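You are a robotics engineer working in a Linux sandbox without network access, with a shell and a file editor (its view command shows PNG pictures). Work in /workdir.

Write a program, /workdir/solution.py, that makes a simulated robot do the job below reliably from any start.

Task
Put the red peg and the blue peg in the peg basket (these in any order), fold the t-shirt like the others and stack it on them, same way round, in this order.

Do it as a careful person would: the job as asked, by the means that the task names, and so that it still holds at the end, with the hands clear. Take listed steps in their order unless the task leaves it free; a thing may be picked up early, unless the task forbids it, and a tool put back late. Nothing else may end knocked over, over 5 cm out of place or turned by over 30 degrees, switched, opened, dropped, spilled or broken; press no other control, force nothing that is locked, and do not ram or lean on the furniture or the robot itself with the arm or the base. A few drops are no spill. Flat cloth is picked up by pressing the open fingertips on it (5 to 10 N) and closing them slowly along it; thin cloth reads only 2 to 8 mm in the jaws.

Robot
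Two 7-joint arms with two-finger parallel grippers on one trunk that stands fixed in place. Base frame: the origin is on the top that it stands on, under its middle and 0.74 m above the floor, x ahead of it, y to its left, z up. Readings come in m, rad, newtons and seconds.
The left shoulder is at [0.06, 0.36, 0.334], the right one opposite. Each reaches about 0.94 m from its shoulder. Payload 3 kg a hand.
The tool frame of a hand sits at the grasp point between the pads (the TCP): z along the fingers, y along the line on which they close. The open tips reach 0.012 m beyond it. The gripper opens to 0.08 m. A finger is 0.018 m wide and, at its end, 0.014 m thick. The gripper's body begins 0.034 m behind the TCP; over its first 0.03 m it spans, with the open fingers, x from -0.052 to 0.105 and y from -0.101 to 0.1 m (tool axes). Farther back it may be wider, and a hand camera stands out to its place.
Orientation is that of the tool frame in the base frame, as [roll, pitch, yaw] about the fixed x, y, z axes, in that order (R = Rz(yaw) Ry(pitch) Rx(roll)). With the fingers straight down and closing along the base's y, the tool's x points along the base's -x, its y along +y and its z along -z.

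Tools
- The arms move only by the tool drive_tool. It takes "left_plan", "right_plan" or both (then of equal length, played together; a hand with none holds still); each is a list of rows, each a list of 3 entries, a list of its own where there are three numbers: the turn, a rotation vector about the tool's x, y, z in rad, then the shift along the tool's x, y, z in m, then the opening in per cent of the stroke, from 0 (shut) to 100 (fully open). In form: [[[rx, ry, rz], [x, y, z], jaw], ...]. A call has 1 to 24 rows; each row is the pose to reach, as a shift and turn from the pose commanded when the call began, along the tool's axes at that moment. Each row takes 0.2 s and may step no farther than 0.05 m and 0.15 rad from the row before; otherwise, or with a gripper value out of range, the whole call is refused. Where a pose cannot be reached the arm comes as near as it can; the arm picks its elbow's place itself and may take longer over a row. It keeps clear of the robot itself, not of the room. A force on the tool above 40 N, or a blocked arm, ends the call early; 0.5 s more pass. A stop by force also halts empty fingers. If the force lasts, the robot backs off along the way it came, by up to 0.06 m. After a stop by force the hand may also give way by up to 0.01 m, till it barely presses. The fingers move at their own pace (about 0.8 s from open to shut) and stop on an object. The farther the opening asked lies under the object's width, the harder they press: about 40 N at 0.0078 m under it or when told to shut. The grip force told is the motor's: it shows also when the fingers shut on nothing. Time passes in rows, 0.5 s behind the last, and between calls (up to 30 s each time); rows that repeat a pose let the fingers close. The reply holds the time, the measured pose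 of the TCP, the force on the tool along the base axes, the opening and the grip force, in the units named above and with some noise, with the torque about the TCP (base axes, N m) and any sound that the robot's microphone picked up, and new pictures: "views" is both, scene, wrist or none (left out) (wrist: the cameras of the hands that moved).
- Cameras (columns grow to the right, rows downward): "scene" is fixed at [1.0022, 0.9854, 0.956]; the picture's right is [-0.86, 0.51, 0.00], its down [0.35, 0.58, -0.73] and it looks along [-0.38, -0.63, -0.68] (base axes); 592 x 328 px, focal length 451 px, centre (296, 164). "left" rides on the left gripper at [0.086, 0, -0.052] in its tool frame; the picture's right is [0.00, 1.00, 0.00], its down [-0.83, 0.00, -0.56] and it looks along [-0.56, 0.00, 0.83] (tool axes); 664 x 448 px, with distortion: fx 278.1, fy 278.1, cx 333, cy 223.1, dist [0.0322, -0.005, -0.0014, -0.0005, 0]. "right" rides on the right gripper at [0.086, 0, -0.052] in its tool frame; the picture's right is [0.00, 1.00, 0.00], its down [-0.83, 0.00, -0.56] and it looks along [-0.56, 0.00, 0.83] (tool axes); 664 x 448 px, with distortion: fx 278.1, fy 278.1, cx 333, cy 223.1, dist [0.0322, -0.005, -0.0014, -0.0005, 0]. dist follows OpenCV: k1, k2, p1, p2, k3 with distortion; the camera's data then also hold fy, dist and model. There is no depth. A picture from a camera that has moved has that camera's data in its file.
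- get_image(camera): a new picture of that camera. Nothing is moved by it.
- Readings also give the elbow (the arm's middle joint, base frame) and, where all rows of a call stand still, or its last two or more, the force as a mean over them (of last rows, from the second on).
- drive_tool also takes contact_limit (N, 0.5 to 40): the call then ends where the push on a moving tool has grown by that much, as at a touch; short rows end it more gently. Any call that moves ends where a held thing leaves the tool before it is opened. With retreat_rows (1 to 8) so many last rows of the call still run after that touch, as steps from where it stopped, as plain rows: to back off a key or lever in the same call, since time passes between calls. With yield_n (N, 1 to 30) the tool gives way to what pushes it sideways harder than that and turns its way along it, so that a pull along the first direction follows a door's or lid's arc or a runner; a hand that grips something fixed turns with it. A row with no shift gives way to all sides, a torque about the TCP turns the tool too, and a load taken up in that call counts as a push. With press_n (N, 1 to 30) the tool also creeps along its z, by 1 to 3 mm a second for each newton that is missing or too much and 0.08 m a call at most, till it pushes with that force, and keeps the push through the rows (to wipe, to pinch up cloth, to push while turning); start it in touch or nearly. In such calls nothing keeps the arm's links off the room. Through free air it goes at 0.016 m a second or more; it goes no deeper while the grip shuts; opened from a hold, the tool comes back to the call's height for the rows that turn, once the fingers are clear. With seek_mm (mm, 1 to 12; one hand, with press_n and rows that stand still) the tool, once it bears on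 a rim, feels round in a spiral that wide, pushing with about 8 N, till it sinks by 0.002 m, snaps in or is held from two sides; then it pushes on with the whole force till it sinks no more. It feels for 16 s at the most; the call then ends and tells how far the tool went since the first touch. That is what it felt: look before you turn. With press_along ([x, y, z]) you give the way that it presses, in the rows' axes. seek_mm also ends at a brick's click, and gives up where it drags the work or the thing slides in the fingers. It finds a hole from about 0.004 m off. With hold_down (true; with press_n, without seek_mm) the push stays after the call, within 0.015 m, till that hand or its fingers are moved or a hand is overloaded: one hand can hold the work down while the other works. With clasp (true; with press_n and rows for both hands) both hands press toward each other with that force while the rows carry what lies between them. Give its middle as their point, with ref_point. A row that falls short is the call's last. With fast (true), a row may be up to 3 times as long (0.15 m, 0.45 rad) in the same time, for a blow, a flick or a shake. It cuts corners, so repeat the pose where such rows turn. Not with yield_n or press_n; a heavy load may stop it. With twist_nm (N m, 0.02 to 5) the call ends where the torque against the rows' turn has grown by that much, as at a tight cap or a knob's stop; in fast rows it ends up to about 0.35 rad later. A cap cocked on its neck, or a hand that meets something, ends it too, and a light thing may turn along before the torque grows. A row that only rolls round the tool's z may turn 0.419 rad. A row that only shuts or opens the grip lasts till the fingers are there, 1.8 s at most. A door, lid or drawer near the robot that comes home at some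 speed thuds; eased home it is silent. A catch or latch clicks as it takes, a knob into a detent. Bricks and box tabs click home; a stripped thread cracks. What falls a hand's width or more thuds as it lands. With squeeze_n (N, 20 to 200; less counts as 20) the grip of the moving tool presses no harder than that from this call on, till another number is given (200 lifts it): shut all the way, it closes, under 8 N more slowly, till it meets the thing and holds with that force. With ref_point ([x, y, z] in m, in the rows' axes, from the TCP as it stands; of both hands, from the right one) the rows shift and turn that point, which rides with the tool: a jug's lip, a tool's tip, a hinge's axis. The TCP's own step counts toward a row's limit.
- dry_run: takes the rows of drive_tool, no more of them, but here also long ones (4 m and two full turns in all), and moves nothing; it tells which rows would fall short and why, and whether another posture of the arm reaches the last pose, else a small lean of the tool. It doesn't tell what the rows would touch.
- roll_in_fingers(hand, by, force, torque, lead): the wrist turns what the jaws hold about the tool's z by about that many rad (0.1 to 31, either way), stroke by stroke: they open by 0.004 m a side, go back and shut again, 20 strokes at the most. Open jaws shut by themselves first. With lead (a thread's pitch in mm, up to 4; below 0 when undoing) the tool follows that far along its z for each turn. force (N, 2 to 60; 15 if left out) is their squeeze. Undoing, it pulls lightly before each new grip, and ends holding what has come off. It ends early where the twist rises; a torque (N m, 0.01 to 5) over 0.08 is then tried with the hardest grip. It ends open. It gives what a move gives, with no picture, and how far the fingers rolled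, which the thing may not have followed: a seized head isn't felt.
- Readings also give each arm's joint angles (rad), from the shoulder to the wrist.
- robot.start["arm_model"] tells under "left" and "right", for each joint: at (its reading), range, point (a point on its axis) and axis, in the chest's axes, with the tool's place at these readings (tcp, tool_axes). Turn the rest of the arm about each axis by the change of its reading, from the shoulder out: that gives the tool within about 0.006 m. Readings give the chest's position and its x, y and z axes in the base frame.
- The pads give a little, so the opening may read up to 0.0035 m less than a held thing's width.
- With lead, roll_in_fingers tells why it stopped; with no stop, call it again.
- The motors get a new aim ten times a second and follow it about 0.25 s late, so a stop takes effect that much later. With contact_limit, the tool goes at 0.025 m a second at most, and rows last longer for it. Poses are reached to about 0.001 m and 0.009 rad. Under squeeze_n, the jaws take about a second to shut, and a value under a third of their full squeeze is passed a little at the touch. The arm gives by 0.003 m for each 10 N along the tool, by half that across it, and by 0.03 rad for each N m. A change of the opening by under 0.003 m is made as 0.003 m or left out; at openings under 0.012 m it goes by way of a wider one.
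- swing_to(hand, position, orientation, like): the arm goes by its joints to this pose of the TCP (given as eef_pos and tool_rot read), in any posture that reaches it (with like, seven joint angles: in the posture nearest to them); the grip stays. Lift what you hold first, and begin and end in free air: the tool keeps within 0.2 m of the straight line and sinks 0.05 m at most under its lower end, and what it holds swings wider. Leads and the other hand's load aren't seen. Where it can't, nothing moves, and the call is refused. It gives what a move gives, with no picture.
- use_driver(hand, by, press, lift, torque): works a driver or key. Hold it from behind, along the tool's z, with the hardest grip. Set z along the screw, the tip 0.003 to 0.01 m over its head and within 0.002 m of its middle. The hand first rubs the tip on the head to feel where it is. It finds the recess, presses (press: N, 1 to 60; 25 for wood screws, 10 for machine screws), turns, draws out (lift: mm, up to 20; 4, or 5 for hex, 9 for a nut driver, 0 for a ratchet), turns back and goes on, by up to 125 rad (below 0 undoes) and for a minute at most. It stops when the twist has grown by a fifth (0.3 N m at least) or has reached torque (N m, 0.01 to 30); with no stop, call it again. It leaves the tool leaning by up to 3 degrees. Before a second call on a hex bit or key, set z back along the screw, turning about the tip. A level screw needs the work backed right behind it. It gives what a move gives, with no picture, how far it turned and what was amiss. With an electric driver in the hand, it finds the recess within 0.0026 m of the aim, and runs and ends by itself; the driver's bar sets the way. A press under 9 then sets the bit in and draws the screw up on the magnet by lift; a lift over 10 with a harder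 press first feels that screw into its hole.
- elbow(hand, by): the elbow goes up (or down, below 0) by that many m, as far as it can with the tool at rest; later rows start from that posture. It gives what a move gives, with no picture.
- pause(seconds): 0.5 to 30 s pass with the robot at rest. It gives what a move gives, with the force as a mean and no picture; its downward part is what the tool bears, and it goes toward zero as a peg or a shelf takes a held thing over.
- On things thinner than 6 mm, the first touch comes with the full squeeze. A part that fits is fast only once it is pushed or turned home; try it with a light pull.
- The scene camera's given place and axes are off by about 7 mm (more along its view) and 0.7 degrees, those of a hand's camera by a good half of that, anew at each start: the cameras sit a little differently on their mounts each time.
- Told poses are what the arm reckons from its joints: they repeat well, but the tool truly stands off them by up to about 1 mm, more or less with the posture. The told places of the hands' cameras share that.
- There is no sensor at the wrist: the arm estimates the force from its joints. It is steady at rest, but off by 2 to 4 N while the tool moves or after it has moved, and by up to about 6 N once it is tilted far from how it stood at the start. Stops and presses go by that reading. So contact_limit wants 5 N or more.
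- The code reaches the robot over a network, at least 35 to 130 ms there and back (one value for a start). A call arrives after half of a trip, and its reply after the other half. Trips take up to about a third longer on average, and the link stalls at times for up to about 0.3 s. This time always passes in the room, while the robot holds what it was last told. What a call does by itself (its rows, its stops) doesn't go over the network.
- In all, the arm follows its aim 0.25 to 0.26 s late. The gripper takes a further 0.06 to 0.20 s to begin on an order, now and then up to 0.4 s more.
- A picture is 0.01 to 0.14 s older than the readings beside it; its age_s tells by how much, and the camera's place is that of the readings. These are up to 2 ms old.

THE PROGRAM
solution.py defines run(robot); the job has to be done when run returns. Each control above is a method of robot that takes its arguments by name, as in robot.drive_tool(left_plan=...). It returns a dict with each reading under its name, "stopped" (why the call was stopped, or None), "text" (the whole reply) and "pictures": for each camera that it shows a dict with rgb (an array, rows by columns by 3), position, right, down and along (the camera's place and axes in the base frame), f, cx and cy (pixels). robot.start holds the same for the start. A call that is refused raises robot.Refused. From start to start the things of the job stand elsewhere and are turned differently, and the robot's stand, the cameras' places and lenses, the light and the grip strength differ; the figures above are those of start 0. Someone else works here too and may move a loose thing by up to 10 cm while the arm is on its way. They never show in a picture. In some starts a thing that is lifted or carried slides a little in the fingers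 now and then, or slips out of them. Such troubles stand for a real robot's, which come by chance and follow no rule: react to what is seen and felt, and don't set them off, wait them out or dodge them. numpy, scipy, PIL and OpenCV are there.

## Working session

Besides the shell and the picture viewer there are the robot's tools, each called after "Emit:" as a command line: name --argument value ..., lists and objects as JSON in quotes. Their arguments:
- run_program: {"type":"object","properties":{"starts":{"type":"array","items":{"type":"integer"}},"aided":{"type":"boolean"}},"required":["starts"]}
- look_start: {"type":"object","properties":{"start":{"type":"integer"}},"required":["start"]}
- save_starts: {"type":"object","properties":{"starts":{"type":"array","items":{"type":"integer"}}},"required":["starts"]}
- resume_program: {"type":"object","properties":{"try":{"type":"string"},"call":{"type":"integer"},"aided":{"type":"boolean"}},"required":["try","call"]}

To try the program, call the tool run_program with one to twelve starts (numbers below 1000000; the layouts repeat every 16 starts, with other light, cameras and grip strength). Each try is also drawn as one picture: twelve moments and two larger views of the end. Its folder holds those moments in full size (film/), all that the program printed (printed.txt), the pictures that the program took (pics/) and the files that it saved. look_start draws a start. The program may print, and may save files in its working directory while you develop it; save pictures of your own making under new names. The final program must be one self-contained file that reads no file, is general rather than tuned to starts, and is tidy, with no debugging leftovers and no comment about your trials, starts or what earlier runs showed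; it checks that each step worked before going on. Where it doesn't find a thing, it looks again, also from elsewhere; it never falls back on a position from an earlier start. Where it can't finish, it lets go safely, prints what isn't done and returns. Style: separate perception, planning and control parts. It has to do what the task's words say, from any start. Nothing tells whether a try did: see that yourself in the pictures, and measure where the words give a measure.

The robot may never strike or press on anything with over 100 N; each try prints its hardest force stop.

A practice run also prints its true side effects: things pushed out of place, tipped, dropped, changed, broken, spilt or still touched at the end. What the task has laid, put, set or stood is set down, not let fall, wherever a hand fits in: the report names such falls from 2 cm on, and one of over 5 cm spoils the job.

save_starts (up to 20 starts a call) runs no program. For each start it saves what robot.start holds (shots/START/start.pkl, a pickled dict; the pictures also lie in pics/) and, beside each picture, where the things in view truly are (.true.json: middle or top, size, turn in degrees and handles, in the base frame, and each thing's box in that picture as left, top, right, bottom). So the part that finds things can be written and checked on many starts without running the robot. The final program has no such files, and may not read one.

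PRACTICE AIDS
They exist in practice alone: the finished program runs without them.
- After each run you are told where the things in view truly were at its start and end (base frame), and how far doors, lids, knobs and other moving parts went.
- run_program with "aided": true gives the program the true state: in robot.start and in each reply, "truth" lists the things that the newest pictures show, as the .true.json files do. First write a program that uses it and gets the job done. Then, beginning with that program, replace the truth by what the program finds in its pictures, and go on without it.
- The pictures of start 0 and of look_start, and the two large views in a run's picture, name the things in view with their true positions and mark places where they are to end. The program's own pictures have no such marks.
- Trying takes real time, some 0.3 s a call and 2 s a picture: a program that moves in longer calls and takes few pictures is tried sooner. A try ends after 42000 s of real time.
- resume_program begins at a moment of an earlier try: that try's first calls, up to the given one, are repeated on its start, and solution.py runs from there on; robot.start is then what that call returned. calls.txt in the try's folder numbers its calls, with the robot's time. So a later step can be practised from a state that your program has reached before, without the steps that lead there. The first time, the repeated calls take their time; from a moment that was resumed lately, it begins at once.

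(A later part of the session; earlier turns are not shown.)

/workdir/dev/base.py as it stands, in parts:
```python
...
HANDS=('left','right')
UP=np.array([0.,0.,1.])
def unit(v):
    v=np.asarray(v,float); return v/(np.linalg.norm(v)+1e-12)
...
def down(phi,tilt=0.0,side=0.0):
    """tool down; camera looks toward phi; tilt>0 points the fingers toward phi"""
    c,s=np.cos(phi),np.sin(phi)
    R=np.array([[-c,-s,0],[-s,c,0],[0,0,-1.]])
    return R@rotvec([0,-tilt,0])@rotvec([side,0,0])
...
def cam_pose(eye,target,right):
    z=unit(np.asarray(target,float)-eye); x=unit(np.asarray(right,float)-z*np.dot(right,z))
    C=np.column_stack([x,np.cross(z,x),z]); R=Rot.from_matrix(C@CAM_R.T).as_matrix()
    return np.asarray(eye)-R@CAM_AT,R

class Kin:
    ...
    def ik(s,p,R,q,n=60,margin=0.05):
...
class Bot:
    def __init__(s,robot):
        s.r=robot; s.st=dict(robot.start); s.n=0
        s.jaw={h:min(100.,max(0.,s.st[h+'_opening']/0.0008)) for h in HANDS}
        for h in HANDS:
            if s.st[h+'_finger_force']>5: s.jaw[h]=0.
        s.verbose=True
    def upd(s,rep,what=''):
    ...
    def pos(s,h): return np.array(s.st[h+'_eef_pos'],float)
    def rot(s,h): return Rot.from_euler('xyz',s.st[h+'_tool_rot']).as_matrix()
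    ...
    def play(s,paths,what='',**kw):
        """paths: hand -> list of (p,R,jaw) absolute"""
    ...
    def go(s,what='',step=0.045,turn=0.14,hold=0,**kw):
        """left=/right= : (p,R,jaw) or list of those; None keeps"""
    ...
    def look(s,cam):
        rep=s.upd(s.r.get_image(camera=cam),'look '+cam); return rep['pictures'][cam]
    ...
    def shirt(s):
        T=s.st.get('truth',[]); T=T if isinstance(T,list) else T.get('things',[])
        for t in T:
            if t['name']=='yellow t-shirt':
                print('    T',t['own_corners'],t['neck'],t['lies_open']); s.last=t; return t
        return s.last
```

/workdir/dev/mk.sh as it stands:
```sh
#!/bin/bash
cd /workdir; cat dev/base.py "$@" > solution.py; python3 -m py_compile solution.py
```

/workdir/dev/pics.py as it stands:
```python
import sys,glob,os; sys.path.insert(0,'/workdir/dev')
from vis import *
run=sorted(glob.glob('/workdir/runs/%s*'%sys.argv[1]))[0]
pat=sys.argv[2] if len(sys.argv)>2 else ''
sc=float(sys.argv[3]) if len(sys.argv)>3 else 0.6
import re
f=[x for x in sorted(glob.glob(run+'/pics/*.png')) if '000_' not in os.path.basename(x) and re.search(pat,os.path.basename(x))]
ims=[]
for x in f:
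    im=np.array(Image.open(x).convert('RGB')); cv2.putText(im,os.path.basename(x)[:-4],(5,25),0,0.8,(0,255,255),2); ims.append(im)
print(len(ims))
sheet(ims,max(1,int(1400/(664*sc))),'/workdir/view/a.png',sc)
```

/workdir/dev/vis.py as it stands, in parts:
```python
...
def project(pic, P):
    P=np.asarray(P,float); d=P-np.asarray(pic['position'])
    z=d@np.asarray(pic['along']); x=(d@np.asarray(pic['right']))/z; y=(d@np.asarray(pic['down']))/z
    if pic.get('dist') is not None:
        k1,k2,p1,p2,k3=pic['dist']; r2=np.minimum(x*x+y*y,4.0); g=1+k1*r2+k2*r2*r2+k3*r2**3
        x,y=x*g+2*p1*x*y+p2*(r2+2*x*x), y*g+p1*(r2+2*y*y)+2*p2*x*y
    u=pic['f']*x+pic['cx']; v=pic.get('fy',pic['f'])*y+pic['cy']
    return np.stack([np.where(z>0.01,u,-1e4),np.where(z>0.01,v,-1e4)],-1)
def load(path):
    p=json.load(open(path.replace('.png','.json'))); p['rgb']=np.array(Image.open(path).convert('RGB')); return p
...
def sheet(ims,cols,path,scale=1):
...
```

Emit:
resume_program --try "004_start6" --call 17 --aided true

```text
start 6: the program ran to its end; ended at 52 s after 4 calls; force stops 0; side effects: none; picture: runs/005_start6/film.png
truly, at the start (base frame, m): red peg middle [0.792, 0.333, 0.018], turned 51.0 degrees; peg basket top [0.691, 0.44, 0.015], turned -125.0 degrees; blue peg middle [0.826, 0.383, 0.018], turned 60.0 degrees; yellow t-shirt middle [0.446, 0.119, 0.035], its own corners (two of the hem, then the upper outer ends) [[0.5, 0.059, 0.002], [0.434, 0.1, 0.001], [0.504, 0.201, 0.001], [0.438, 0.025, 0.003]], the middle of its top edge [0.419, 0.221, 0.002], 17% lying open; peg basket middle [0.691, 0.44, 0.033], turned -125.0 degrees; peg board middle [0.747, 0.401, 0.005], turned 55.0 degrees
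truly, at the end (base frame, m): red peg middle [0.792, 0.333, 0.018], turned 51.0 degrees; peg basket top [0.691, 0.44, 0.015], turned -125.0 degrees; blue peg middle [0.826, 0.383, 0.018], turned 60.0 degrees; yellow t-shirt middle [0.484, 0.176, 0.021], its own corners (two of the hem, then the upper outer ends) [[0.5, 0.37, 0.002], [0.465, 0.29, 0.001], [0.434, 0.142, 0.031], [0.43, 0.169, 0.005]], the middle of its top edge [0.506, -0.007, 0.002], 29% lying open; folded yellow t-shirt middle [0.236, -0.112, 0.041], turned 55.0 degrees; folded yellow t-shirt middle [0.22, -0.112, 0.02], turned 52.0 degrees; shirt board middle [0.23, -0.111, 0.005], turned 54.0 degrees
1  t=40.4 stop: None l:[0.399 0.6   0.45 ] F[-1.3 -0.8  0.6] o0.0799 r:[0.48  0.101 0.7  ] F[ 0.4 -1.9  4.5] o0.0019
2  t=47.1 stop: None l:[0.399 0.6   0.45 ] F[-2.1 -0.5  1.3] o0.0799 r:[ 0.5   -0.051  0.05 ] F[0.5 0.6 1.1] o0.0019
    T [[0.5, 0.37, 0.002], [0.465, 0.29, 0.001], [0.433, 0.142, 0.031], [0.43, 0.169, 0.005]] [0.498, -0.007, 0.03] 0.28
48.89685940742493
3 grip t=48.5 stop: None l:[0.399 0.6   0.45 ] F[-2.3 -0.6  1.2] o0.0799 r:[ 0.5   -0.051  0.05 ] F[ 0.5 -0.4  1.8] o0.0799
4  t=52.0 stop: None l:[0.492 0.149 0.409] F[-1.8 -0.7  0.1] o0.0799 r:[ 0.5   -0.301  0.3  ] F[-1.   0.9  1.2] o0.0799
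    T [[0.5, 0.37, 0.002], [0.465, 0.29, 0.001], [0.434, 0.142, 0.031], [0.43, 0.169, 0.005]] [0.506, -0.007, 0.002] 0.29
62.33075261116028
```

```bash
cd /workdir; python3 dev/pics.py 005 'left' 1
```

```text
2
```

View /workdir/view/a.png

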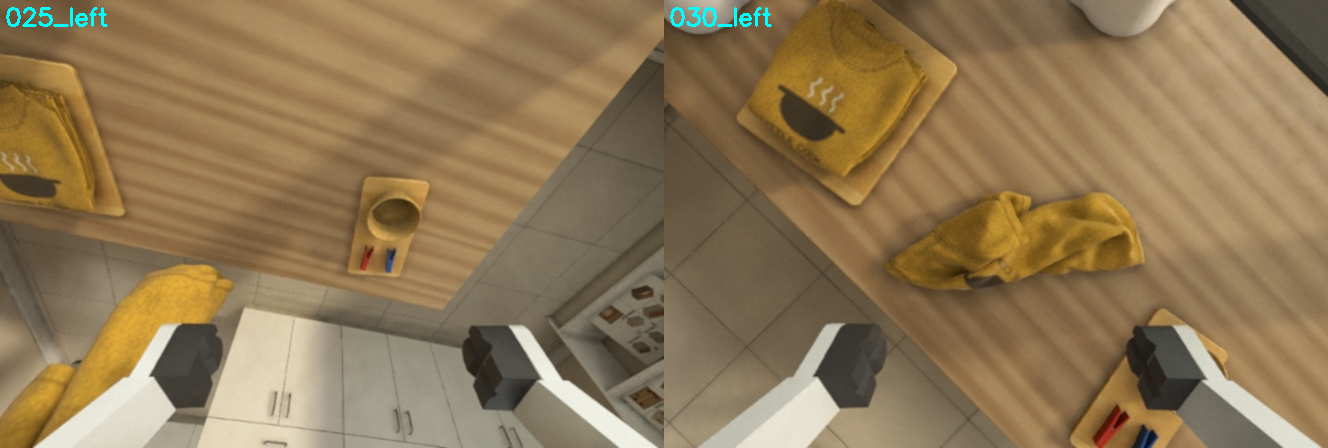

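```bash
cd /workdir; cat >> dev/base.py <<'EOF'
    def pinch(s,hands,force=7,rows=5):
        s.play({h:[(s.pos(h),s.rot(h),s.jaw[h])]*4 for h in hands},'press',press_n=force)
        return s.play({h:[(s.pos(h),s.rot(h),s.jaw[h]*(1-t)) for t in list(np.arange(1,rows+1)/rows)+[1,1]] for h in hands},'pinch',press_n=force)
def uv(u,v,z): return np.array([(u-v)*0.70711,(u+v)*0.70711,z])
EOF
cat > dev/e4.py <<'EOF'
def run(robot):
    b=Bot(robot); t0=time.time(); t=b.shirt()
    S=sorted([np.array(c) for c in t['own_corners'][2:]],key=lambda c:-c[1])
    RL=down(-0.35,0,0.3); RR=down(0.,0,-0.3)
    print(RL,RR)
    if RL[1,2]>0: RL=down(-0.35,0,-0.3); RR=down(0.,0,0.3)
    RL=down(-0.5); RR=down(0.0)
    b.go(left=[([S[0][0],S[0][1],0.2],RL,60),([S[0][0],S[0][1],0.02],)],right=([0.5,-0.25,0.3],),views='both')
    b.pinch(['left']); print(b.st['text'])
    b.go(left=([0.5,0.3,0.08],),views='both'); t=b.shirt()
    s=max([np.array(c) for c in t['own_corners'][2:]],key=lambda c:-c[1])
    b.go(right=[([s[0],s[1]-0.03,0.2],RR,60),([s[0],s[1],0.02],)],views='both')
    b.pinch(['right'])
    b.go(left=[([0.5,0.3,0.3],),(uv(0.66,-0.3,0.55),down(-0.785,0.3))],right=[([s[0],s[1],0.3],),(uv(0.26,-0.3,0.55),down(-0.785))],views='both'); b.shirt()
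    b.go(left=(uv(0.71,-0.3,0.55),),right=(uv(0.21,-0.3,0.55),),views='scene'); b.shirt()
    b.go(left=(uv(0.73,-0.3,0.55),),right=(uv(0.19,-0.3,0.55),),views='scene'); b.shirt()
    print(time.time()-t0)
EOF
dev/mk.sh dev/e4.py
```

```text
(no output)
```

Emit:
run_program --starts '[6,9,3,10]' --aided true

```text
start 6: the program ran to its end; ended at 22 s after 10 calls; force stops 0; side effects: tee is still touched; picture: runs/006_start6/film.png
truly, at the start (base frame, m): red peg middle [0.792, 0.333, 0.018], turned 51.0 degrees; peg basket top [0.691, 0.44, 0.015], turned -125.0 degrees; blue peg middle [0.826, 0.383, 0.018], turned 60.0 degrees; yellow t-shirt middle [0.446, 0.119, 0.035], its own corners (two of the hem, then the upper outer ends) [[0.5, 0.059, 0.002], [0.434, 0.1, 0.001], [0.504, 0.201, 0.001], [0.438, 0.025, 0.003]], the middle of its top edge [0.419, 0.221, 0.002], 17% lying open; peg basket middle [0.691, 0.44, 0.033], turned -125.0 degrees; peg board middle [0.747, 0.401, 0.005], turned 55.0 degrees
truly, at the end (base frame, m): red peg middle [0.792, 0.333, 0.018], turned 51.0 degrees; peg basket top [0.691, 0.44, 0.015], turned -125.0 degrees; blue peg middle [0.826, 0.383, 0.018], turned 60.0 degrees; yellow t-shirt middle [0.529, 0.1, 0.464], its own corners (two of the hem, then the upper outer ends) [[0.439, -0.015, 0.269], [0.644, 0.195, 0.266], [0.729, 0.299, 0.52], [0.347, -0.075, 0.541]], the middle of its top edge [0.517, 0.126, 0.462], 16% lying open
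0.25   0.301] F[-1.   0.1  0.2] o0.0799
2 press t=4.4 stop: None l:[0.504 0.199 0.02 ] F[-2.1  0.3  6.3] o0.0480 r:[ 0.5   -0.25   0.301] F[-1.1  0.2  0.2] o0.0799
3 pinch t=8.1 stop: None l:[0.505 0.199 0.019] F[-1.4  0.4  7.7] o0.0029 r:[ 0.5   -0.25   0.301] F[-1.1  0.2  0.3] o0.0799
time_s: 8.1
left_eef_pos: [0.5047, 0.1991, 0.0192]
left_tool_rot: [-3.135, 0.0, 2.644]
left_ft_force: [-1.4, 0.4, 7.7]
left_mean force: [-1.27, -0.39, 6.54]
left_moment: [-0.16, -0.05, -0.03]
left_opening: 0.0029
left_finger_force: 28.1
left_joint angles: [0.147, 0.471, 0.154, 2.436, -0.257, 0.25, 0.035]
left_elbow: [0.2719, 0.316, 0.5789]
right_eef_pos: [0.4998, -0.2502, 0.3007]
right_tool_rot: [3.141, 0.002, -3.141]
right_ft_force: [-1.1, 0.2, 0.3]
right_mean force: [-1.07, 0.21, 0.2]
right_moment: [-0.12, -0.15, -0.11]
right_opening: 0.0799
right_finger_force: 0.0
right_joint angles: [0.365, -0.246, -0.117, 2.428, -0.037, 0.958, 0.272]
right_elbow: [0.066, -0.368, 0.6601]
left joints allow a turn about the tool's z of: [4.363, -2.967]
chest position: [0.0001, -0.0001, 0.334]
chest axes: [[1.0, 0.0, 0.0001], [0.0, 1.0, 0.0], [-0.0001, 0.0, 1.0]]
4  t=9.4 stop: None l:[0.499 0.302 0.079] F[-0.7  0.6  0.6] o0.0026 r:[ 0.5  -0.25  0.3 ] F[0.6 0.1 2.1] o0.0799
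    T [[0.51, 0.088, 0.002], [0.449, 0.149, 0.002], [0.511, 0.311, 0.056], [0.439, 0.029, 0.004]] [0.414, 0.254, 0.001] 0.23
5  t=12.4 stop: None l:[0.499 0.302 0.079] F[-0.3  0.4  1.4] o0.0026 r:[0.438 0.029 0.02 ] F[0.6 0.5 2.4] o0.0480
6 press t=13.8 stop: None l:[0.499 0.302 0.079] F[-0.3  0.1  1.4] o0.0026 r:[0.439 0.029 0.017] F[-0.5  0.4  5.2] o0.0480
7 pinch t=16.8 stop: None l:[0.499 0.302 0.079] F[-0.1  0.1  1.4] o0.0026 r:[0.439 0.029 0.017] F[0.  1.5 7. ] o0.0043
8  t=20.1 stop: None l:[0.679 0.253 0.548] F[-0.8 -0.4 -1.2] o0.0026 r:[ 0.396 -0.028  0.548] F[0.5 0.  0.2] o0.0036
    T [[0.435, -0.026, 0.222], [0.641, 0.213, 0.215], [0.695, 0.256, 0.524], [0.394, -0.027, 0.538]] [0.522, 0.142, 0.388] 0.19
9  t=21.1 stop: None l:[0.713 0.287 0.551] F[-6.1 -5.  -1.6] o0.0029 r:[ 0.361 -0.062  0.549] F[5.7 4.7 0. ] o0.0038
    T [[0.437, -0.009, 0.253], [0.653, 0.204, 0.256], [0.723, 0.288, 0.523], [0.36, -0.061, 0.539]] [0.518, 0.132, 0.442] 0.16
10  t=21.9 stop: None l:[0.726 0.299 0.551] F[-13.6 -13.3  -1.1] o0.0036 r:[ 0.348 -0.076  0.551] F[13.9 14.8  0.9] o0.0038
    T [[0.438, -0.014, 0.269], [0.645, 0.195, 0.267], [0.729, 0.299, 0.52], [0.347, -0.075, 0.541]] [0.517, 0.126, 0.463] 0.16
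253.29674792289734

start 9: the program ran to its end; ended at 22 s after 10 calls; force stops 0; side effects: tee is still touched; picture: runs/006_start9/film.png
truly, at the start (base frame, m): red peg middle [0.746, 0.296, 0.018], turned 27.0 degrees; peg basket top [0.696, 0.433, 0.015], turned -148.0 degrees; blue peg middle [0.797, 0.327, 0.018], turned 36.0 degrees; yellow t-shirt middle [0.458, 0.105, 0.037], its own corners (two of the hem, then the upper outer ends) [[0.419, 0.048, 0.002], [0.429, 0.1, 0.002], [0.529, 0.189, 0.001], [0.493, 0.05, 0.005]], the middle of its top edge [0.487, 0.124, 0.058], 17% lying open; folded yellow t-shirt middle [0.246, -0.099, 0.041], turned 53.0 degrees; peg basket middle [0.696, 0.433, 0.033], turned -148.0 degrees; folded yellow t-shirt middle [0.231, -0.098, 0.02], turned 50.0 degrees; shirt board middle [0.24, -0.098, 0.005], turned 51.0 degrees
truly, at the end (base frame, m): red peg middle [0.761, 0.308, 0.018], turned 0.0 degrees; blue peg middle [0.797, 0.327, 0.018], turned 36.0 degrees; yellow t-shirt middle [0.699, 0.279, 0.248], its own corners (two of the hem, then the upper outer ends) [[0.709, 0.244, 0.002], [0.686, 0.331, 0.162], [0.736, 0.296, 0.542], [0.677, 0.23, 0.039]], the middle of its top edge [0.763, 0.237, 0.292], 11% lying open
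eft_mean force: [-0.32, 0.27, 6.44]
left_moment: [0.0, -0.01, 0.09]
left_opening: 0.004
left_finger_force: 23.6
left_joint angles: [0.103, 0.529, 0.195, 2.342, -0.332, 0.29, 0.089]
left_elbow: [0.286, 0.32, 0.5659]
right_eef_pos: [0.5001, -0.25, 0.3003]
right_tool_rot: [3.141, 0.0, -3.14]
right_ft_force: [1.3, 1.8, 0.2]
right_mean force: [1.35, 1.83, 0.13]
right_moment: [-0.17, 0.21, 0.27]
right_opening: 0.08
right_finger_force: 0.1
right_joint angles: [0.408, -0.246, -0.159, 2.426, -0.047, 0.958, 0.281]
right_elbow: [0.0671, -0.3709, 0.6599]
left joints allow a turn about the tool's z of: [4.363, -2.967]
chest position: [0.0002, -0.0, 0.3342]
chest axes: [[1.0, 0.0, 0.0001], [0.0, 1.0, 0.0], [-0.0001, 0.0, 1.0]]
4  t=9.4 stop: None l:[0.499 0.301 0.077] F[ 0.9 -0.7 -1.4] o0.0040 r:[ 0.5  -0.25  0.3 ] F[-0.7 -0.3 -0.2] o0.0800
    T [[0.421, 0.05, 0.002], [0.431, 0.11, 0.002], [0.506, 0.297, 0.067], [0.499, 0.06, 0.011]] [0.527, 0.193, 0.003] 0.21
5  t=12.4 stop: None l:[0.499 0.301 0.078] F[ 0.3 -0.4 -1.7] o0.0040 r:[0.501 0.061 0.026] F[-1.5 -2.1 13.3] o0.0476
6 press t=13.8 stop: None l:[0.499 0.301 0.078] F[ 0.3 -0.5 -1.6] o0.0040 r:[0.5   0.06  0.027] F[-0.2  0.7  8.2] o0.0478
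7 pinch t=16.2 stop: None l:[0.5   0.301 0.078] F[ 0.2 -0.6 -1.7] o0.0040 r:[0.5   0.061 0.026] F[-1.7  0.7  7.2] o0.0024
8  t=19.7 stop: None l:[0.676 0.244 0.55 ] F[-14.9 -16.5  -1.4] o0.0044 r:[ 0.399 -0.022  0.55 ] F[14.9 17.8 -0.2] o0.0056
    T [[0.427, 0.014, 0.219], [0.556, 0.15, 0.255], [0.684, 0.237, 0.542], [0.442, -0.015, 0.341]] [0.526, 0.057, 0.472] 0.18
9  t=20.8 stop: stopped in row 2 (right hand): the held thing left the tool; the commanded pose is now the measured one l:[0.717 0.299 0.55 ] F[ 0.2 -0.1 -1.1] o0.0038 r:[ 0.358 -0.065  0.55 ] F[-0.6  0.8 -0.3] o0.0000
    time_s: 20.8 | left_eef_pos: [0.717, 0.2987, 0.5504] | left_tool_rot: [-3.14, 0.295, 2.358] | left_ft_force: [0.2, -0.1, -1.1] | left_moment: [0.1, -0.08, -0.13] | left_opening: 0.0038 | left_finger_force: 24.3 | left_joint angles: [-0.185, 0.232, 0.267, 1.285, 0.134, 1.412, -0.723] | left_elbow: [0.2109, 0.366, 0.
    T [[0.81, 0.497, 0.04], [0.752, 0.505, 0.217], [0.725, 0.291, 0.542], [0.877, 0.415, 0.101]] [0.817, 0.297, 0.308] 0.18
10  t=21.6 stop: None l:[0.728 0.304 0.55 ] F[-0.6  0.2 -0.6] o0.0038 r:[ 0.346 -0.078  0.549] F[ 0.2 -0.4  1.3] o0.0000
    T [[0.7, 0.237, 0.002], [0.677, 0.323, 0.162], [0.736, 0.296, 0.542], [0.664, 0.218, 0.042]] [0.758, 0.232, 0.292] 0.11
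229.58793330192566

start 3: the program ran to its end; ended at 22 s after 10 calls; force stops 0; side effects: tee is still touched; picture: runs/006_start3/film.png
truly, at the start (base frame, m): red peg middle [0.767, 0.295, 0.018], turned 53.0 degrees; peg basket top [0.663, 0.398, 0.015], turned -123.0 degrees; blue peg middle [0.8, 0.346, 0.018], turned 62.0 degrees; yellow t-shirt middle [0.473, 0.121, 0.035], its own corners (two of the hem, then the upper outer ends) [[0.419, 0.181, 0.002], [0.486, 0.141, 0.001], [0.415, 0.04, 0.001], [0.482, 0.216, 0.003]], the middle of its top edge [0.5, 0.019, 0.002], 17% lying open; peg basket middle [0.663, 0.398, 0.033], turned -123.0 degrees; peg board middle [0.72, 0.361, 0.005], turned 57.0 degrees
truly, at the end (base frame, m): red peg middle [0.767, 0.295, 0.018], turned 53.0 degrees; peg basket top [0.663, 0.398, 0.015], turned -123.0 degrees; blue peg middle [0.8, 0.346, 0.018], turned 62.0 degrees; yellow t-shirt middle [0.568, 0.144, 0.474], its own corners (two of the hem, then the upper outer ends) [[0.65, 0.254, 0.274], [0.444, 0.056, 0.282], [0.363, -0.058, 0.532], [0.726, 0.308, 0.508]], the middle of its top edge [0.556, 0.128, 0.473], 18% lying open
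[ 0.5  -0.25  0.3 ] F[ 0.   1.2 -0.3] o0.0799
2 press t=4.4 stop: None l:[0.482 0.214 0.022] F[-0.4  1.6  6.9] o0.0480 r:[ 0.5  -0.25  0.3 ] F[ 0.   1.2 -0.3] o0.0799
3 pinch t=6.7 stop: None l:[0.482 0.214 0.021] F[-0.3  0.5  7.1] o0.0048 r:[ 0.5  -0.25  0.3 ] F[-0.2  1.4 -0.2] o0.0799
time_s: 6.7
left_eef_pos: [0.4821, 0.2145, 0.021]
left_tool_rot: [-3.137, 0.009, 2.638]
left_ft_force: [-0.3, 0.5, 7.1]
left_mean force: [-0.31, 0.68, 5.82]
left_moment: [-0.22, 0.1, 0.13]
left_opening: 0.0048
left_finger_force: 20.1
left_joint angles: [0.14, 0.426, 0.138, 2.527, -0.267, 0.192, 0.023]
left_elbow: [0.262, 0.32, 0.5878]
right_eef_pos: [0.4999, -0.2504, 0.3003]
right_tool_rot: [-3.141, 0.0, -3.142]
right_ft_force: [-0.2, 1.4, -0.2]
right_mean force: [0.04, 1.13, -0.25]
right_moment: [-0.1, 0.1, 0.03]
right_opening: 0.0799
right_finger_force: 0.1
right_joint angles: [0.314, -0.244, -0.068, 2.428, -0.019, 0.958, 0.26]
right_elbow: [0.065, -0.3641, 0.6609]
left joints allow a turn about the tool's z of: [4.363, -3.142]
chest position: [-0.0, -0.0, 0.3342]
chest axes: [[1.0, 0.0, 0.0002], [0.0, 1.0, 0.0001], [-0.0002, -0.0001, 1.0]]
4  t=8.0 stop: None l:[0.499 0.301 0.077] F[ 1.5  0.6 -3.1] o0.0046 r:[ 0.5  -0.25  0.3 ] F[-0.1  1.6  0.2] o0.0799
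    T [[0.421, 0.187, 0.002], [0.486, 0.148, 0.002], [0.43, 0.043, 0.001], [0.502, 0.316, 0.039]] [0.546, 0.102, 0.002] 0.23
5  t=11.0 stop: None l:[0.499 0.301 0.077] F[ 1.2  1.2 -3.1] o0.0046 r:[0.429 0.044 0.02 ] F[0.1 2.7 2. ] o0.0480
6 press t=12.7 stop: None l:[0.499 0.301 0.077] F[ 1.1  1.  -3.1] o0.0046 r:[0.43  0.043 0.019] F[-1.3  3.1  4.7] o0.0480
7 pinch t=15.7 stop: None l:[0.499 0.301 0.077] F[ 1.1  0.9 -3. ] o0.0046 r:[0.43  0.044 0.018] F[1.1 5.3 7.8] o0.0024
8  t=19.3 stop: None l:[0.679 0.254 0.549] F[-0.3  2.1  1.5] o0.0046 r:[ 0.399 -0.028  0.547] F[ 0.5  4.8 -1.8] o0.0022
    T [[0.682, 0.249, 0.247], [0.479, 0.011, 0.224], [0.395, -0.032, 0.521], [0.691, 0.267, 0.515]] [0.585, 0.126, 0.406] 0.16
9  t=20.6 stop: None l:[0.713 0.286 0.55 ] F[-7.5 -7.8  0.7] o0.0048 r:[ 0.362 -0.061  0.55 ] F[ 9.3  9.5 -0.9] o0.0029
    T [[0.656, 0.253, 0.258], [0.453, 0.033, 0.263], [0.365, -0.061, 0.525], [0.72, 0.299, 0.508]] [0.561, 0.125, 0.451] 0.17
10  t=21.5 stop: None l:[0.725 0.298 0.551] F[-16.8 -15.5  -0.7] o0.0053 r:[ 0.349 -0.076  0.55 ] F[19.2 20.5  0.5] o0.0043
    T [[0.653, 0.257, 0.276], [0.445, 0.057, 0.284], [0.363, -0.058, 0.532], [0.726, 0.308, 0.508]] [0.557, 0.126, 0.474] 0.18
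272.569739818573

start 10: the program ran to its end; ended at 22 s after 10 calls; force stops 0; side effects: tee is still touched; picture: runs/006_start10/film.png
truly, at the start (base frame, m): red peg middle [0.763, 0.289, 0.018], turned 29.0 degrees; peg basket top [0.708, 0.425, 0.015], turned -146.0 degrees; blue peg middle [0.813, 0.323, 0.018], turned 38.0 degrees; yellow t-shirt middle [0.446, 0.119, 0.035], its own corners (two of the hem, then the upper outer ends) [[0.5, 0.059, 0.002], [0.434, 0.1, 0.001], [0.504, 0.201, 0.001], [0.438, 0.025, 0.003]], the middle of its top edge [0.419, 0.221, 0.002], 17% lying open; peg basket middle [0.708, 0.425, 0.033], turned -146.0 degrees
truly, at the end (base frame, m): red peg middle [0.763, 0.289, 0.018], turned 29.0 degrees; peg basket top [0.708, 0.425, 0.015], turned -146.0 degrees; blue peg middle [0.813, 0.323, 0.018], turned 38.0 degrees; yellow t-shirt middle [0.544, 0.119, 0.451], its own corners (two of the hem, then the upper outer ends) [[0.452, 0.01, 0.23], [0.67, 0.23, 0.243], [0.733, 0.301, 0.522], [0.346, -0.075, 0.544]], the middle of its top edge [0.514, 0.124, 0.463], 16% lying open
  0.7  4.8] o0.0480 r:[ 0.5  -0.25  0.3 ] F[ 0.3 -0.8  1.5] o0.0800
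2 press t=4.2 stop: None l:[0.504 0.199 0.021] F[-0.5  1.7  6.5] o0.0480 r:[ 0.5  -0.25  0.3 ] F[ 0.3 -0.8  1.6] o0.0800
3 pinch t=7.1 stop: None l:[0.504 0.2   0.02 ] F[ 0.6 -0.1  7.7] o0.0030 r:[ 0.5  -0.25  0.3 ] F[ 0.3 -0.8  1.6] o0.0800
time_s: 7.1
left_eef_pos: [0.5042, 0.1996, 0.0199]
left_tool_rot: [-3.136, 0.006, 2.642]
left_ft_force: [0.6, -0.1, 7.7]
left_mean force: [0.12, -0.13, 6.56]
left_moment: [0.0, 0.32, -0.03]
left_opening: 0.003
left_finger_force: 27.7
left_joint angles: [0.169, 0.466, 0.134, 2.442, -0.232, 0.239, 0.016]
left_elbow: [0.2699, 0.313, 0.58]
right_eef_pos: [0.4998, -0.2497, 0.2998]
right_tool_rot: [-3.142, 0.0, 3.141]
right_ft_force: [0.3, -0.8, 1.6]
right_mean force: [0.28, -0.82, 1.54]
right_moment: [0.22, -0.14, -0.01]
right_opening: 0.08
right_finger_force: 0.2
right_joint angles: [0.143, -0.244, 0.099, 2.428, 0.03, 0.956, 0.223]
right_elbow: [0.062, -0.351, 0.6609]
left joints allow a turn about the tool's z of: [4.363, -2.967]
chest position: [0.0, 0.0, 0.3341]
chest axes: [[1.0, 0.0, 0.0001], [0.0, 1.0, 0.0], [-0.0001, 0.0, 1.0]]
4  t=8.3 stop: None l:[0.5   0.302 0.079] F[0.8 0.1 1.9] o0.0029 r:[ 0.5  -0.25  0.3 ] F[ 0.1 -0.7 -0.2] o0.0800
    T [[0.531, 0.132, 0.002], [0.464, 0.194, 0.001], [0.507, 0.315, 0.056], [0.438, 0.032, 0.005]] [0.407, 0.273, 0.002] 0.24
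5  t=11.3 stop: None l:[0.5   0.301 0.078] F[1.  0.2 2. ] o0.0029 r:[0.438 0.032 0.02 ] F[-2.   3.   2.2] o0.0480
6 press t=12.8 stop: None l:[0.5   0.301 0.078] F[1.1 0.1 2. ] o0.0029 r:[0.438 0.032 0.016] F[-0.8  1.8  1.6] o0.0480
7 pinch t=16.3 stop: None l:[0.5   0.301 0.078] F[1.1 0.  2. ] o0.0029 r:[0.438 0.033 0.015] F[-0.9  1.8  7.4] o0.0032
8  t=19.8 stop: None l:[0.679 0.254 0.55 ] F[-0.3  0.6  1.3] o0.0029 r:[ 0.399 -0.028  0.547] F[ 0.4  1.1 -0.6] o0.0032
    T [[0.494, -0.034, 0.175], [0.689, 0.238, 0.203], [0.693, 0.259, 0.526], [0.398, -0.026, 0.541]] [0.516, 0.166, 0.402] 0.23
9  t=20.9 stop: None l:[0.714 0.29  0.55 ] F[-3.4 -1.9  2.7] o0.0029 r:[ 0.36  -0.063  0.55 ] F[ 1.8  3.2 -1. ] o0.0032
    T [[0.455, 0.005, 0.209], [0.682, 0.232, 0.229], [0.723, 0.291, 0.522], [0.359, -0.062, 0.544]] [0.511, 0.128, 0.434] 0.17
10  t=21.7 stop: None l:[0.728 0.302 0.55 ] F[-7.8 -4.6  2.2] o0.0030 r:[ 0.347 -0.077  0.55 ] F[6.3 6.8 0.5] o0.0032
    T [[0.451, 0.011, 0.231], [0.671, 0.231, 0.244], [0.733, 0.301, 0.522], [0.346, -0.075, 0.544]] [0.513, 0.125, 0.463] 0.16
276.86021900177
```

```bash
cd /workdir; python3 -c "
import sys,glob; sys.path.insert(0,'dev')
from vis import *
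f=[sorted(glob.glob(f'runs/006_start{s}/pics/*scene.png'))[-k] for s in (6,3,10) for k in (3,1)]
sheet([load(x)['rgb'] for x in f],2,'view/a.png')
"
```

```text
(no output)
```

View /workdir/view/a.png

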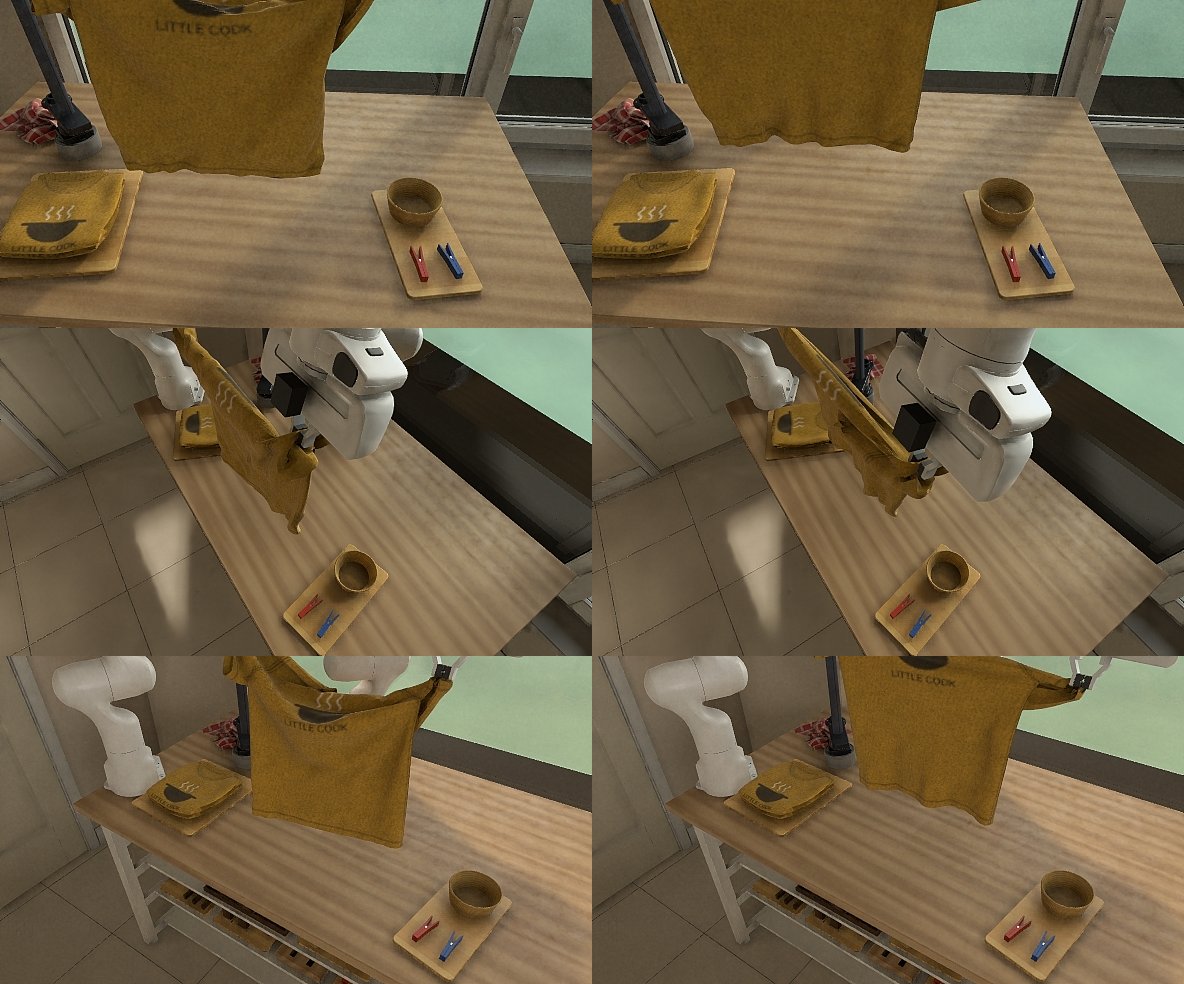

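```bash
cd /workdir; cat > dev/reach.py <<'EOF'
import sys,pickle; sys.path.insert(0,'dev')
from base import *
s=pickle.load(open('shots/0/start.pkl','rb'))
K={h:Kin(s['arm_model'][h],np.array(s['chest position'])) for h in HANDS}
k=K['right']
for z in (0.015,0.06,0.15,0.3,0.45,0.6,0.7):
  for tilt in (-0.5,0,0.3,0.6,1.0,1.4):
    ok=[]
    q0=k.at
    for r in np.arange(0.5,1.0,0.01):
        q0,e=k.ik(np.array([0.06+r,-0.36,z]),down(0,tilt),q0)
        if e<2e-3: ok.append(r)
    q0=k.at
    for r in np.arange(0.5,0.1,-0.01):
        q0,e=k.ik(np.array([0.06+r,-0.36,z]),down(0,tilt),q0)
        if e<2e-3: ok.append(r)
    print(f'z{z} t{tilt}: {min(ok):.2f}-{max(ok):.2f}' if ok else 'none',end=' | ')
  print()
EOF
python3 dev/reach.py
```

```text
z0.015 t-0.5: 0.14-0.69 | z0.015 t0: 0.12-0.80 | z0.015 t0.3: 0.35-0.85 | z0.015 t0.6: 0.57-0.88 | z0.015 t1.0: 0.11-0.88 | z0.015 t1.4: 0.18-0.21 | 
z0.06 t-0.5: 0.20-0.69 | z0.06 t0: 0.14-0.80 | z0.06 t0.3: 0.33-0.85 | z0.06 t0.6: 0.54-0.89 | z0.06 t1.0: 0.79-0.90 | z0.06 t1.4: 0.17-0.23 | 
z0.15 t-0.5: 0.16-0.69 | z0.15 t0: 0.27-0.80 | z0.15 t0.3: 0.24-0.86 | z0.15 t0.6: 0.41-0.90 | z0.15 t1.0: 0.76-0.92 | z0.15 t1.4: 0.16-0.90 | 
z0.3 t-0.5: 0.11-0.67 | z0.3 t0: 0.20-0.78 | z0.3 t0.3: 0.28-0.85 | z0.3 t0.6: 0.36-0.90 | z0.3 t1.0: 0.31-0.94 | z0.3 t1.4: 0.88-0.93 | 
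z0.45 t-0.5: 0.11-0.61 | z0.45 t0: 0.11-0.73 | z0.45 t0.3: 0.14-0.80 | z0.45 t0.6: 0.21-0.87 | z0.45 t1.0: 0.11-0.92 | z0.45 t1.4: 0.21-0.93 | 
z0.6 t-0.5: 0.11-0.50 | z0.6 t0: 0.11-0.63 | z0.6 t0.3: 0.11-0.71 | z0.6 t0.6: 0.11-0.79 | z0.6 t1.0: 0.11-0.87 | z0.6 t1.4: 0.26-0.90 | 
z0.7 t-0.5: 0.11-0.39 | z0.7 t0: 0.11-0.52 | z0.7 t0.3: 0.11-0.62 | z0.7 t0.6: 0.11-0.72 | z0.7 t1.0: 0.11-0.81 | z0.7 t1.4: 0.11-0.86 | 
```

```bash
cd /workdir; python3 - <<'EOF'
s=open('dev/base.py').read()
s=s.replace("s.verbose=True","s.verbose=False")
open('dev/base.py','w').write(s)
EOF
cat >> dev/base.py <<'EOF'
def survey(b,u=0.47,v=-0.2,z=0.55):
    p,R=cam_pose(uv(u,v,z),uv(u,v,0),[0.707,0.707,0])
    b.go(left=(p,R,100),right=([0.42,-0.3,0.3],down(0),100)); b.look('left'); return b.shirt()
EOF
cat > dev/e5.py <<'EOF'
def run(robot):
    b=Bot(robot); t0=time.time(); t=b.shirt()
    S=sorted([np.array(c) for c in t['own_corners'][2:]],key=lambda c:-c[1])
    RL=down(-0.5); RR=down(0.0)
    b.go(left=[([S[0][0],S[0][1],0.2],RL,60),([S[0][0],S[0][1],0.02],)],right=([0.45,-0.2,0.2],))
    b.pinch(['left'])
    b.go(left=([0.5,0.3,0.08],),views='scene'); t=b.shirt()
    s=max([np.array(c) for c in t['own_corners'][2:]],key=lambda c:-c[1])
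    b.go(right=[([s[0],s[1]-0.03,0.2],RR,60),([s[0],s[1],0.02],)])
    b.pinch(['right'])
    b.go(left=[([0.5,0.3,0.3],),(uv(0.71,-0.4,0.45),down(-0.785,0.3))],right=[([s[0],s[1],0.3],),(uv(0.22,-0.4,0.45),down(-0.785))],views='scene'); b.shirt()
    b.go(left=[(uv(0.71,-0.42,0.36),),(uv(0.71,-0.08,0.08),down(-0.785)),(uv(0.71,-0.05,0.025),)],right=[(uv(0.22,-0.42,0.36),),(uv(0.22,-0.08,0.08),),(uv(0.22,-0.05,0.025),)],views='scene'); b.shirt()
    b.go(left=(None,None,70),right=(None,None,70))
    b.go(left=(b.pos('left')+[0,0,0.15],),right=(b.pos('right')+[0,0,0.15],))
    t=survey(b)
    H=sorted([np.array(c) for c in t['own_corners'][:2]],key=lambda c:-c[1]); H[0][2]=H[1][2]=0
    e=unit(H[0]-H[1]); n=np.cross(UP,e); 
    gl=H[0]-0.015*e+0.012*n; gr=H[1]+0.015*e+0.012*n
    RL=down(0.785-0.0); RR=down(0.785)
    RL=down(0.0); RR=down(0.3)
    b.go(left=[(gl+[0,0,0.1],RL,60),(gl+[0,0,0.018],)],right=[(gr+[0,0,0.1],RR,60),(gr+[0,0,0.018],)])
    b.pinch(['left','right']); print(b.st['left_opening'],b.st['right_opening'],b.pos('left'),b.pos('right'))
    w=np.linalg.norm(gl-gr)/2
    b.go(left=[(uv(0.47+w,-0.25,0.35),),(uv(0.47+w,-0.05,0.52),)],right=[(uv(0.47-w,-0.25,0.35),),(uv(0.47-w,-0.05,0.52),)],views='scene'); b.shirt()
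    b.go(left=[(uv(0.47+w,-0.05,0.45),),(uv(0.47+w,-0.40,0.08),),(uv(0.47+w,-0.46,0.025),)],right=[(uv(0.47-w,-0.05,0.45),),(uv(0.47-w,-0.40,0.08),),(uv(0.47-w,-0.46,0.025),)],views='scene'); b.shirt()
    b.go(left=(None,None,70),right=(None,None,70))
    b.go(left=(b.pos('left')+[0,0,0.15],),right=(b.pos('right')+[0,0,0.15],))
    t=survey(b)
    print(time.time()-t0)
EOF
dev/mk.sh dev/e5.py
```

```text
(no output)
```

Emit:
run_program --starts '[10]' --aided true

```text
start 10: the program ran to its end; ended at 62 s after 22 calls; force stops 0; side effects: none; picture: runs/007_start10/film.png
truly, at the start (base frame, m): red peg middle [0.763, 0.289, 0.018], turned 29.0 degrees; peg basket top [0.708, 0.425, 0.015], turned -146.0 degrees; blue peg middle [0.813, 0.323, 0.018], turned 38.0 degrees; yellow t-shirt middle [0.446, 0.119, 0.035], its own corners (two of the hem, then the upper outer ends) [[0.5, 0.059, 0.002], [0.434, 0.1, 0.001], [0.504, 0.201, 0.001], [0.438, 0.025, 0.003]], the middle of its top edge [0.419, 0.221, 0.002], 17% lying open; peg basket middle [0.708, 0.425, 0.033], turned -146.0 degrees
truly, at the end (base frame, m): red peg middle [0.763, 0.289, 0.018], turned 29.0 degrees; peg basket top [0.708, 0.425, 0.015], turned -146.0 degrees; blue peg middle [0.813, 0.323, 0.018], turned 38.0 degrees; yellow t-shirt middle [0.496, 0.166, 0.005], its own corners (two of the hem, then the upper outer ends) [[0.545, -0.118, 0.003], [0.791, 0.114, 0.01], [0.542, 0.357, 0.001], [0.3, 0.102, 0.006]], the middle of its top edge [0.345, 0.317, 0.003], 89% lying open; folded yellow t-shirt middle [0.167, -0.175, 0.041], turned 44.0 degrees; folded yellow t-shirt middle [0.159, -0.17, 0.02], turned 41.0 degrees; shirt board middle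 [0.161, -0.173, 0.005], turned 43.0 degrees
    T [[0.5, 0.059, 0.002], [0.434, 0.1, 0.001], [0.504, 0.201, 0.001], [0.438, 0.025, 0.003]] [0.419, 0.221, 0.002] 0.17
    T [[0.53, 0.132, 0.002], [0.464, 0.195, 0.001], [0.512, 0.313, 0.057], [0.438, 0.032, 0.005]] [0.405, 0.273, 0.002] 0.25
    T [[0.536, -0.081, 0.097], [0.781, 0.142, 0.128], [0.798, 0.22, 0.422], [0.437, -0.125, 0.44]] [0.582, 0.065, 0.326] 0.21
    T [[0.508, -0.037, 0.003], [0.717, 0.241, 0.012], [0.548, 0.478, 0.002], [0.189, 0.121, 0.019]] [0.395, 0.249, 0.002] 0.73
    T [[0.507, -0.036, 0.003], [0.717, 0.241, 0.012], [0.54, 0.477, 0.001], [0.187, 0.118, 0.009]] [0.398, 0.248, 0.002] 0.75
0.0032 0.0029 [0.6965 0.2343 0.0153] [ 0.5087 -0.0184  0.0152]
    T [[0.253, 0.188, 0.505], [0.496, 0.41, 0.519], [0.519, 0.418, 0.142], [0.265, 0.141, 0.141]] [0.398, 0.283, 0.062] 0.13
    T [[0.541, -0.108, 0.013], [0.785, 0.123, 0.025], [0.542, 0.357, 0.001], [0.3, 0.102, 0.006]] [0.345, 0.317, 0.003] 0.88
    T [[0.545, -0.118, 0.003], [0.791, 0.114, 0.01], [0.542, 0.357, 0.001], [0.3, 0.102, 0.006]] [0.345, 0.317, 0.003] 0.89
707.0246920585632
```

```bash
cd /workdir; python3 dev/pics.py 007 '' 0.7
```

```text
7
```

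View /workdir/view/a.png

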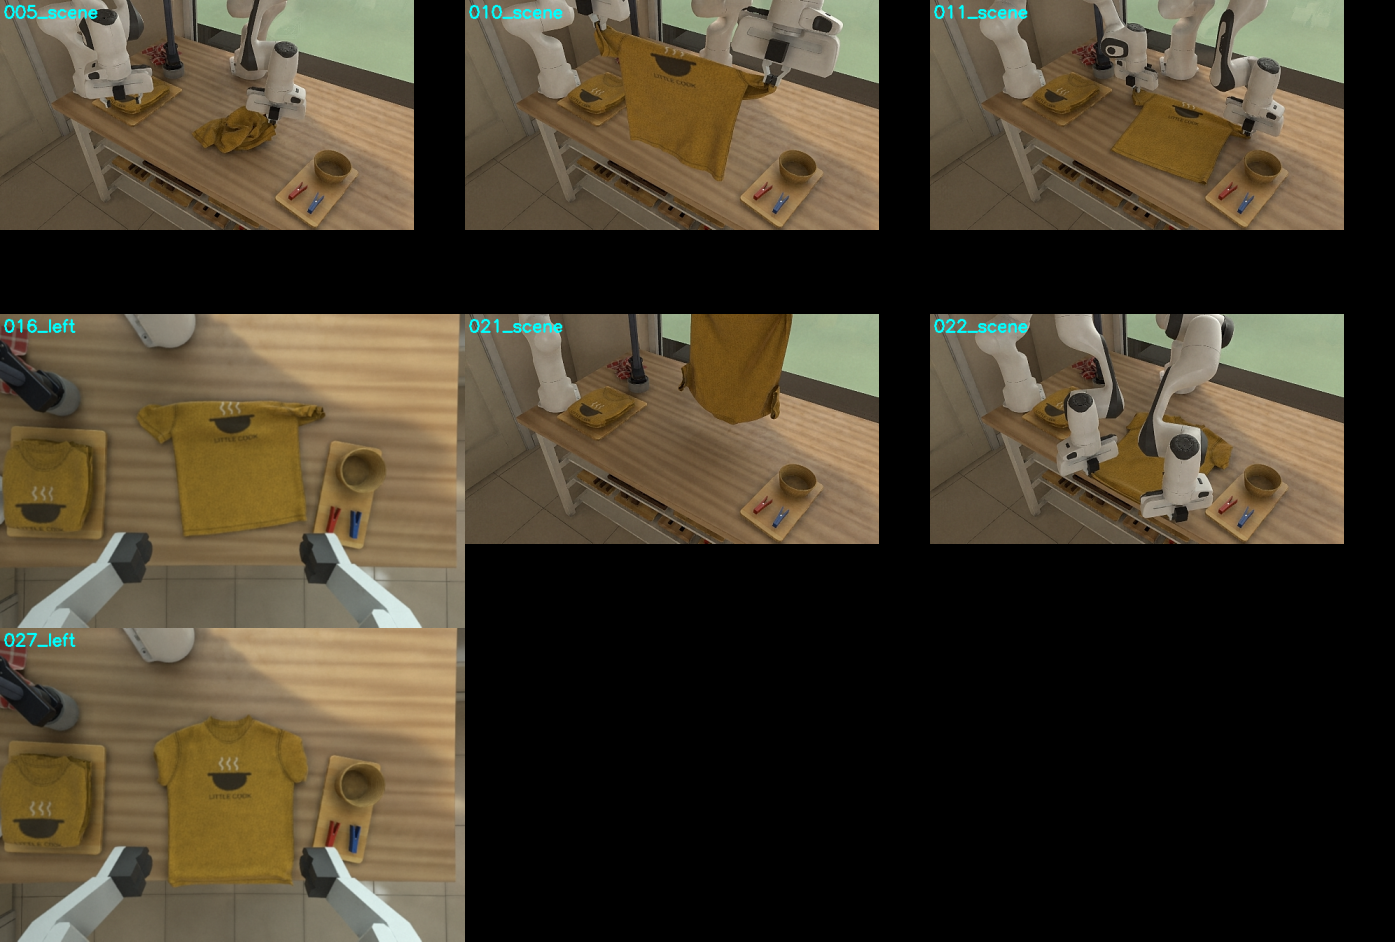

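```bash
cd /workdir; cat >> dev/vis.py <<'EOF'
def topuv(pic,u0=-0.1,u1=0.95,v0=-0.55,v1=0.2,res=0.001,z=0.0,grid=True):
    us=np.arange(u0,u1,res); vs=np.arange(v1,v0,-res)
    V,U=np.meshgrid(vs,us,indexing='ij')
    p=project(pic,np.stack([(U-V)*.70711,(U+V)*.70711,np.full_like(U,z)],-1)).astype(np.float32)
    im=cv2.remap(pic['rgb'],p[...,0],p[...,1],cv2.INTER_CUBIC)
    if grid:
        for v in np.arange(np.ceil(v0*10),v1*10+.01)/10:
            r=int((v1-v)/res); cv2.putText(im,f'{v:.1f}',(2,r+4),0,0.35,(0,255,255),1)
            for u in np.arange(np.ceil(u0*10),u1*10+.01)/10:
                cv2.circle(im,(int((u-u0)/res),r),1,(0,255,255),-1)
        for u in np.arange(np.ceil(u0*10),u1*10+.01)/10:
            cv2.putText(im,f'{u:.1f}',(int((u-u0)/res)-10,10),0,0.35,(0,255,255),1)
    return im
EOF
python3 -c "
import sys,glob; sys.path.insert(0,'dev')
from vis import *
sheet([topuv(load('runs/007_start10/pics/027_left.png'),u0=-0.2,z=0.004)],1,'view/a.png')
"; cat runs/007_start10/calls.txt | tr '\n' ';'
```

```text
1 2.8 s drive_tool;2 4.2 s drive_tool;3 7.0 s drive_tool;4 8.2 s drive_tool;5 10.8 s drive_tool;6 12.2 s drive_tool;7 15.7 s drive_tool;8 19.4 s drive_tool;9 23.4 s drive_tool;10 24.6 s drive_tool;11 26.1 s drive_tool;12 29.0 s drive_tool;13 29.1 s get_image;14 32.3 s drive_tool;15 33.7 s drive_tool;16 45.7 s drive_tool;17 49.9 s drive_tool;18 54.6 s drive_tool;19 56.8 s drive_tool;20 58.3 s drive_tool;21 61.5 s drive_tool;22 61.6 s get_image;
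```

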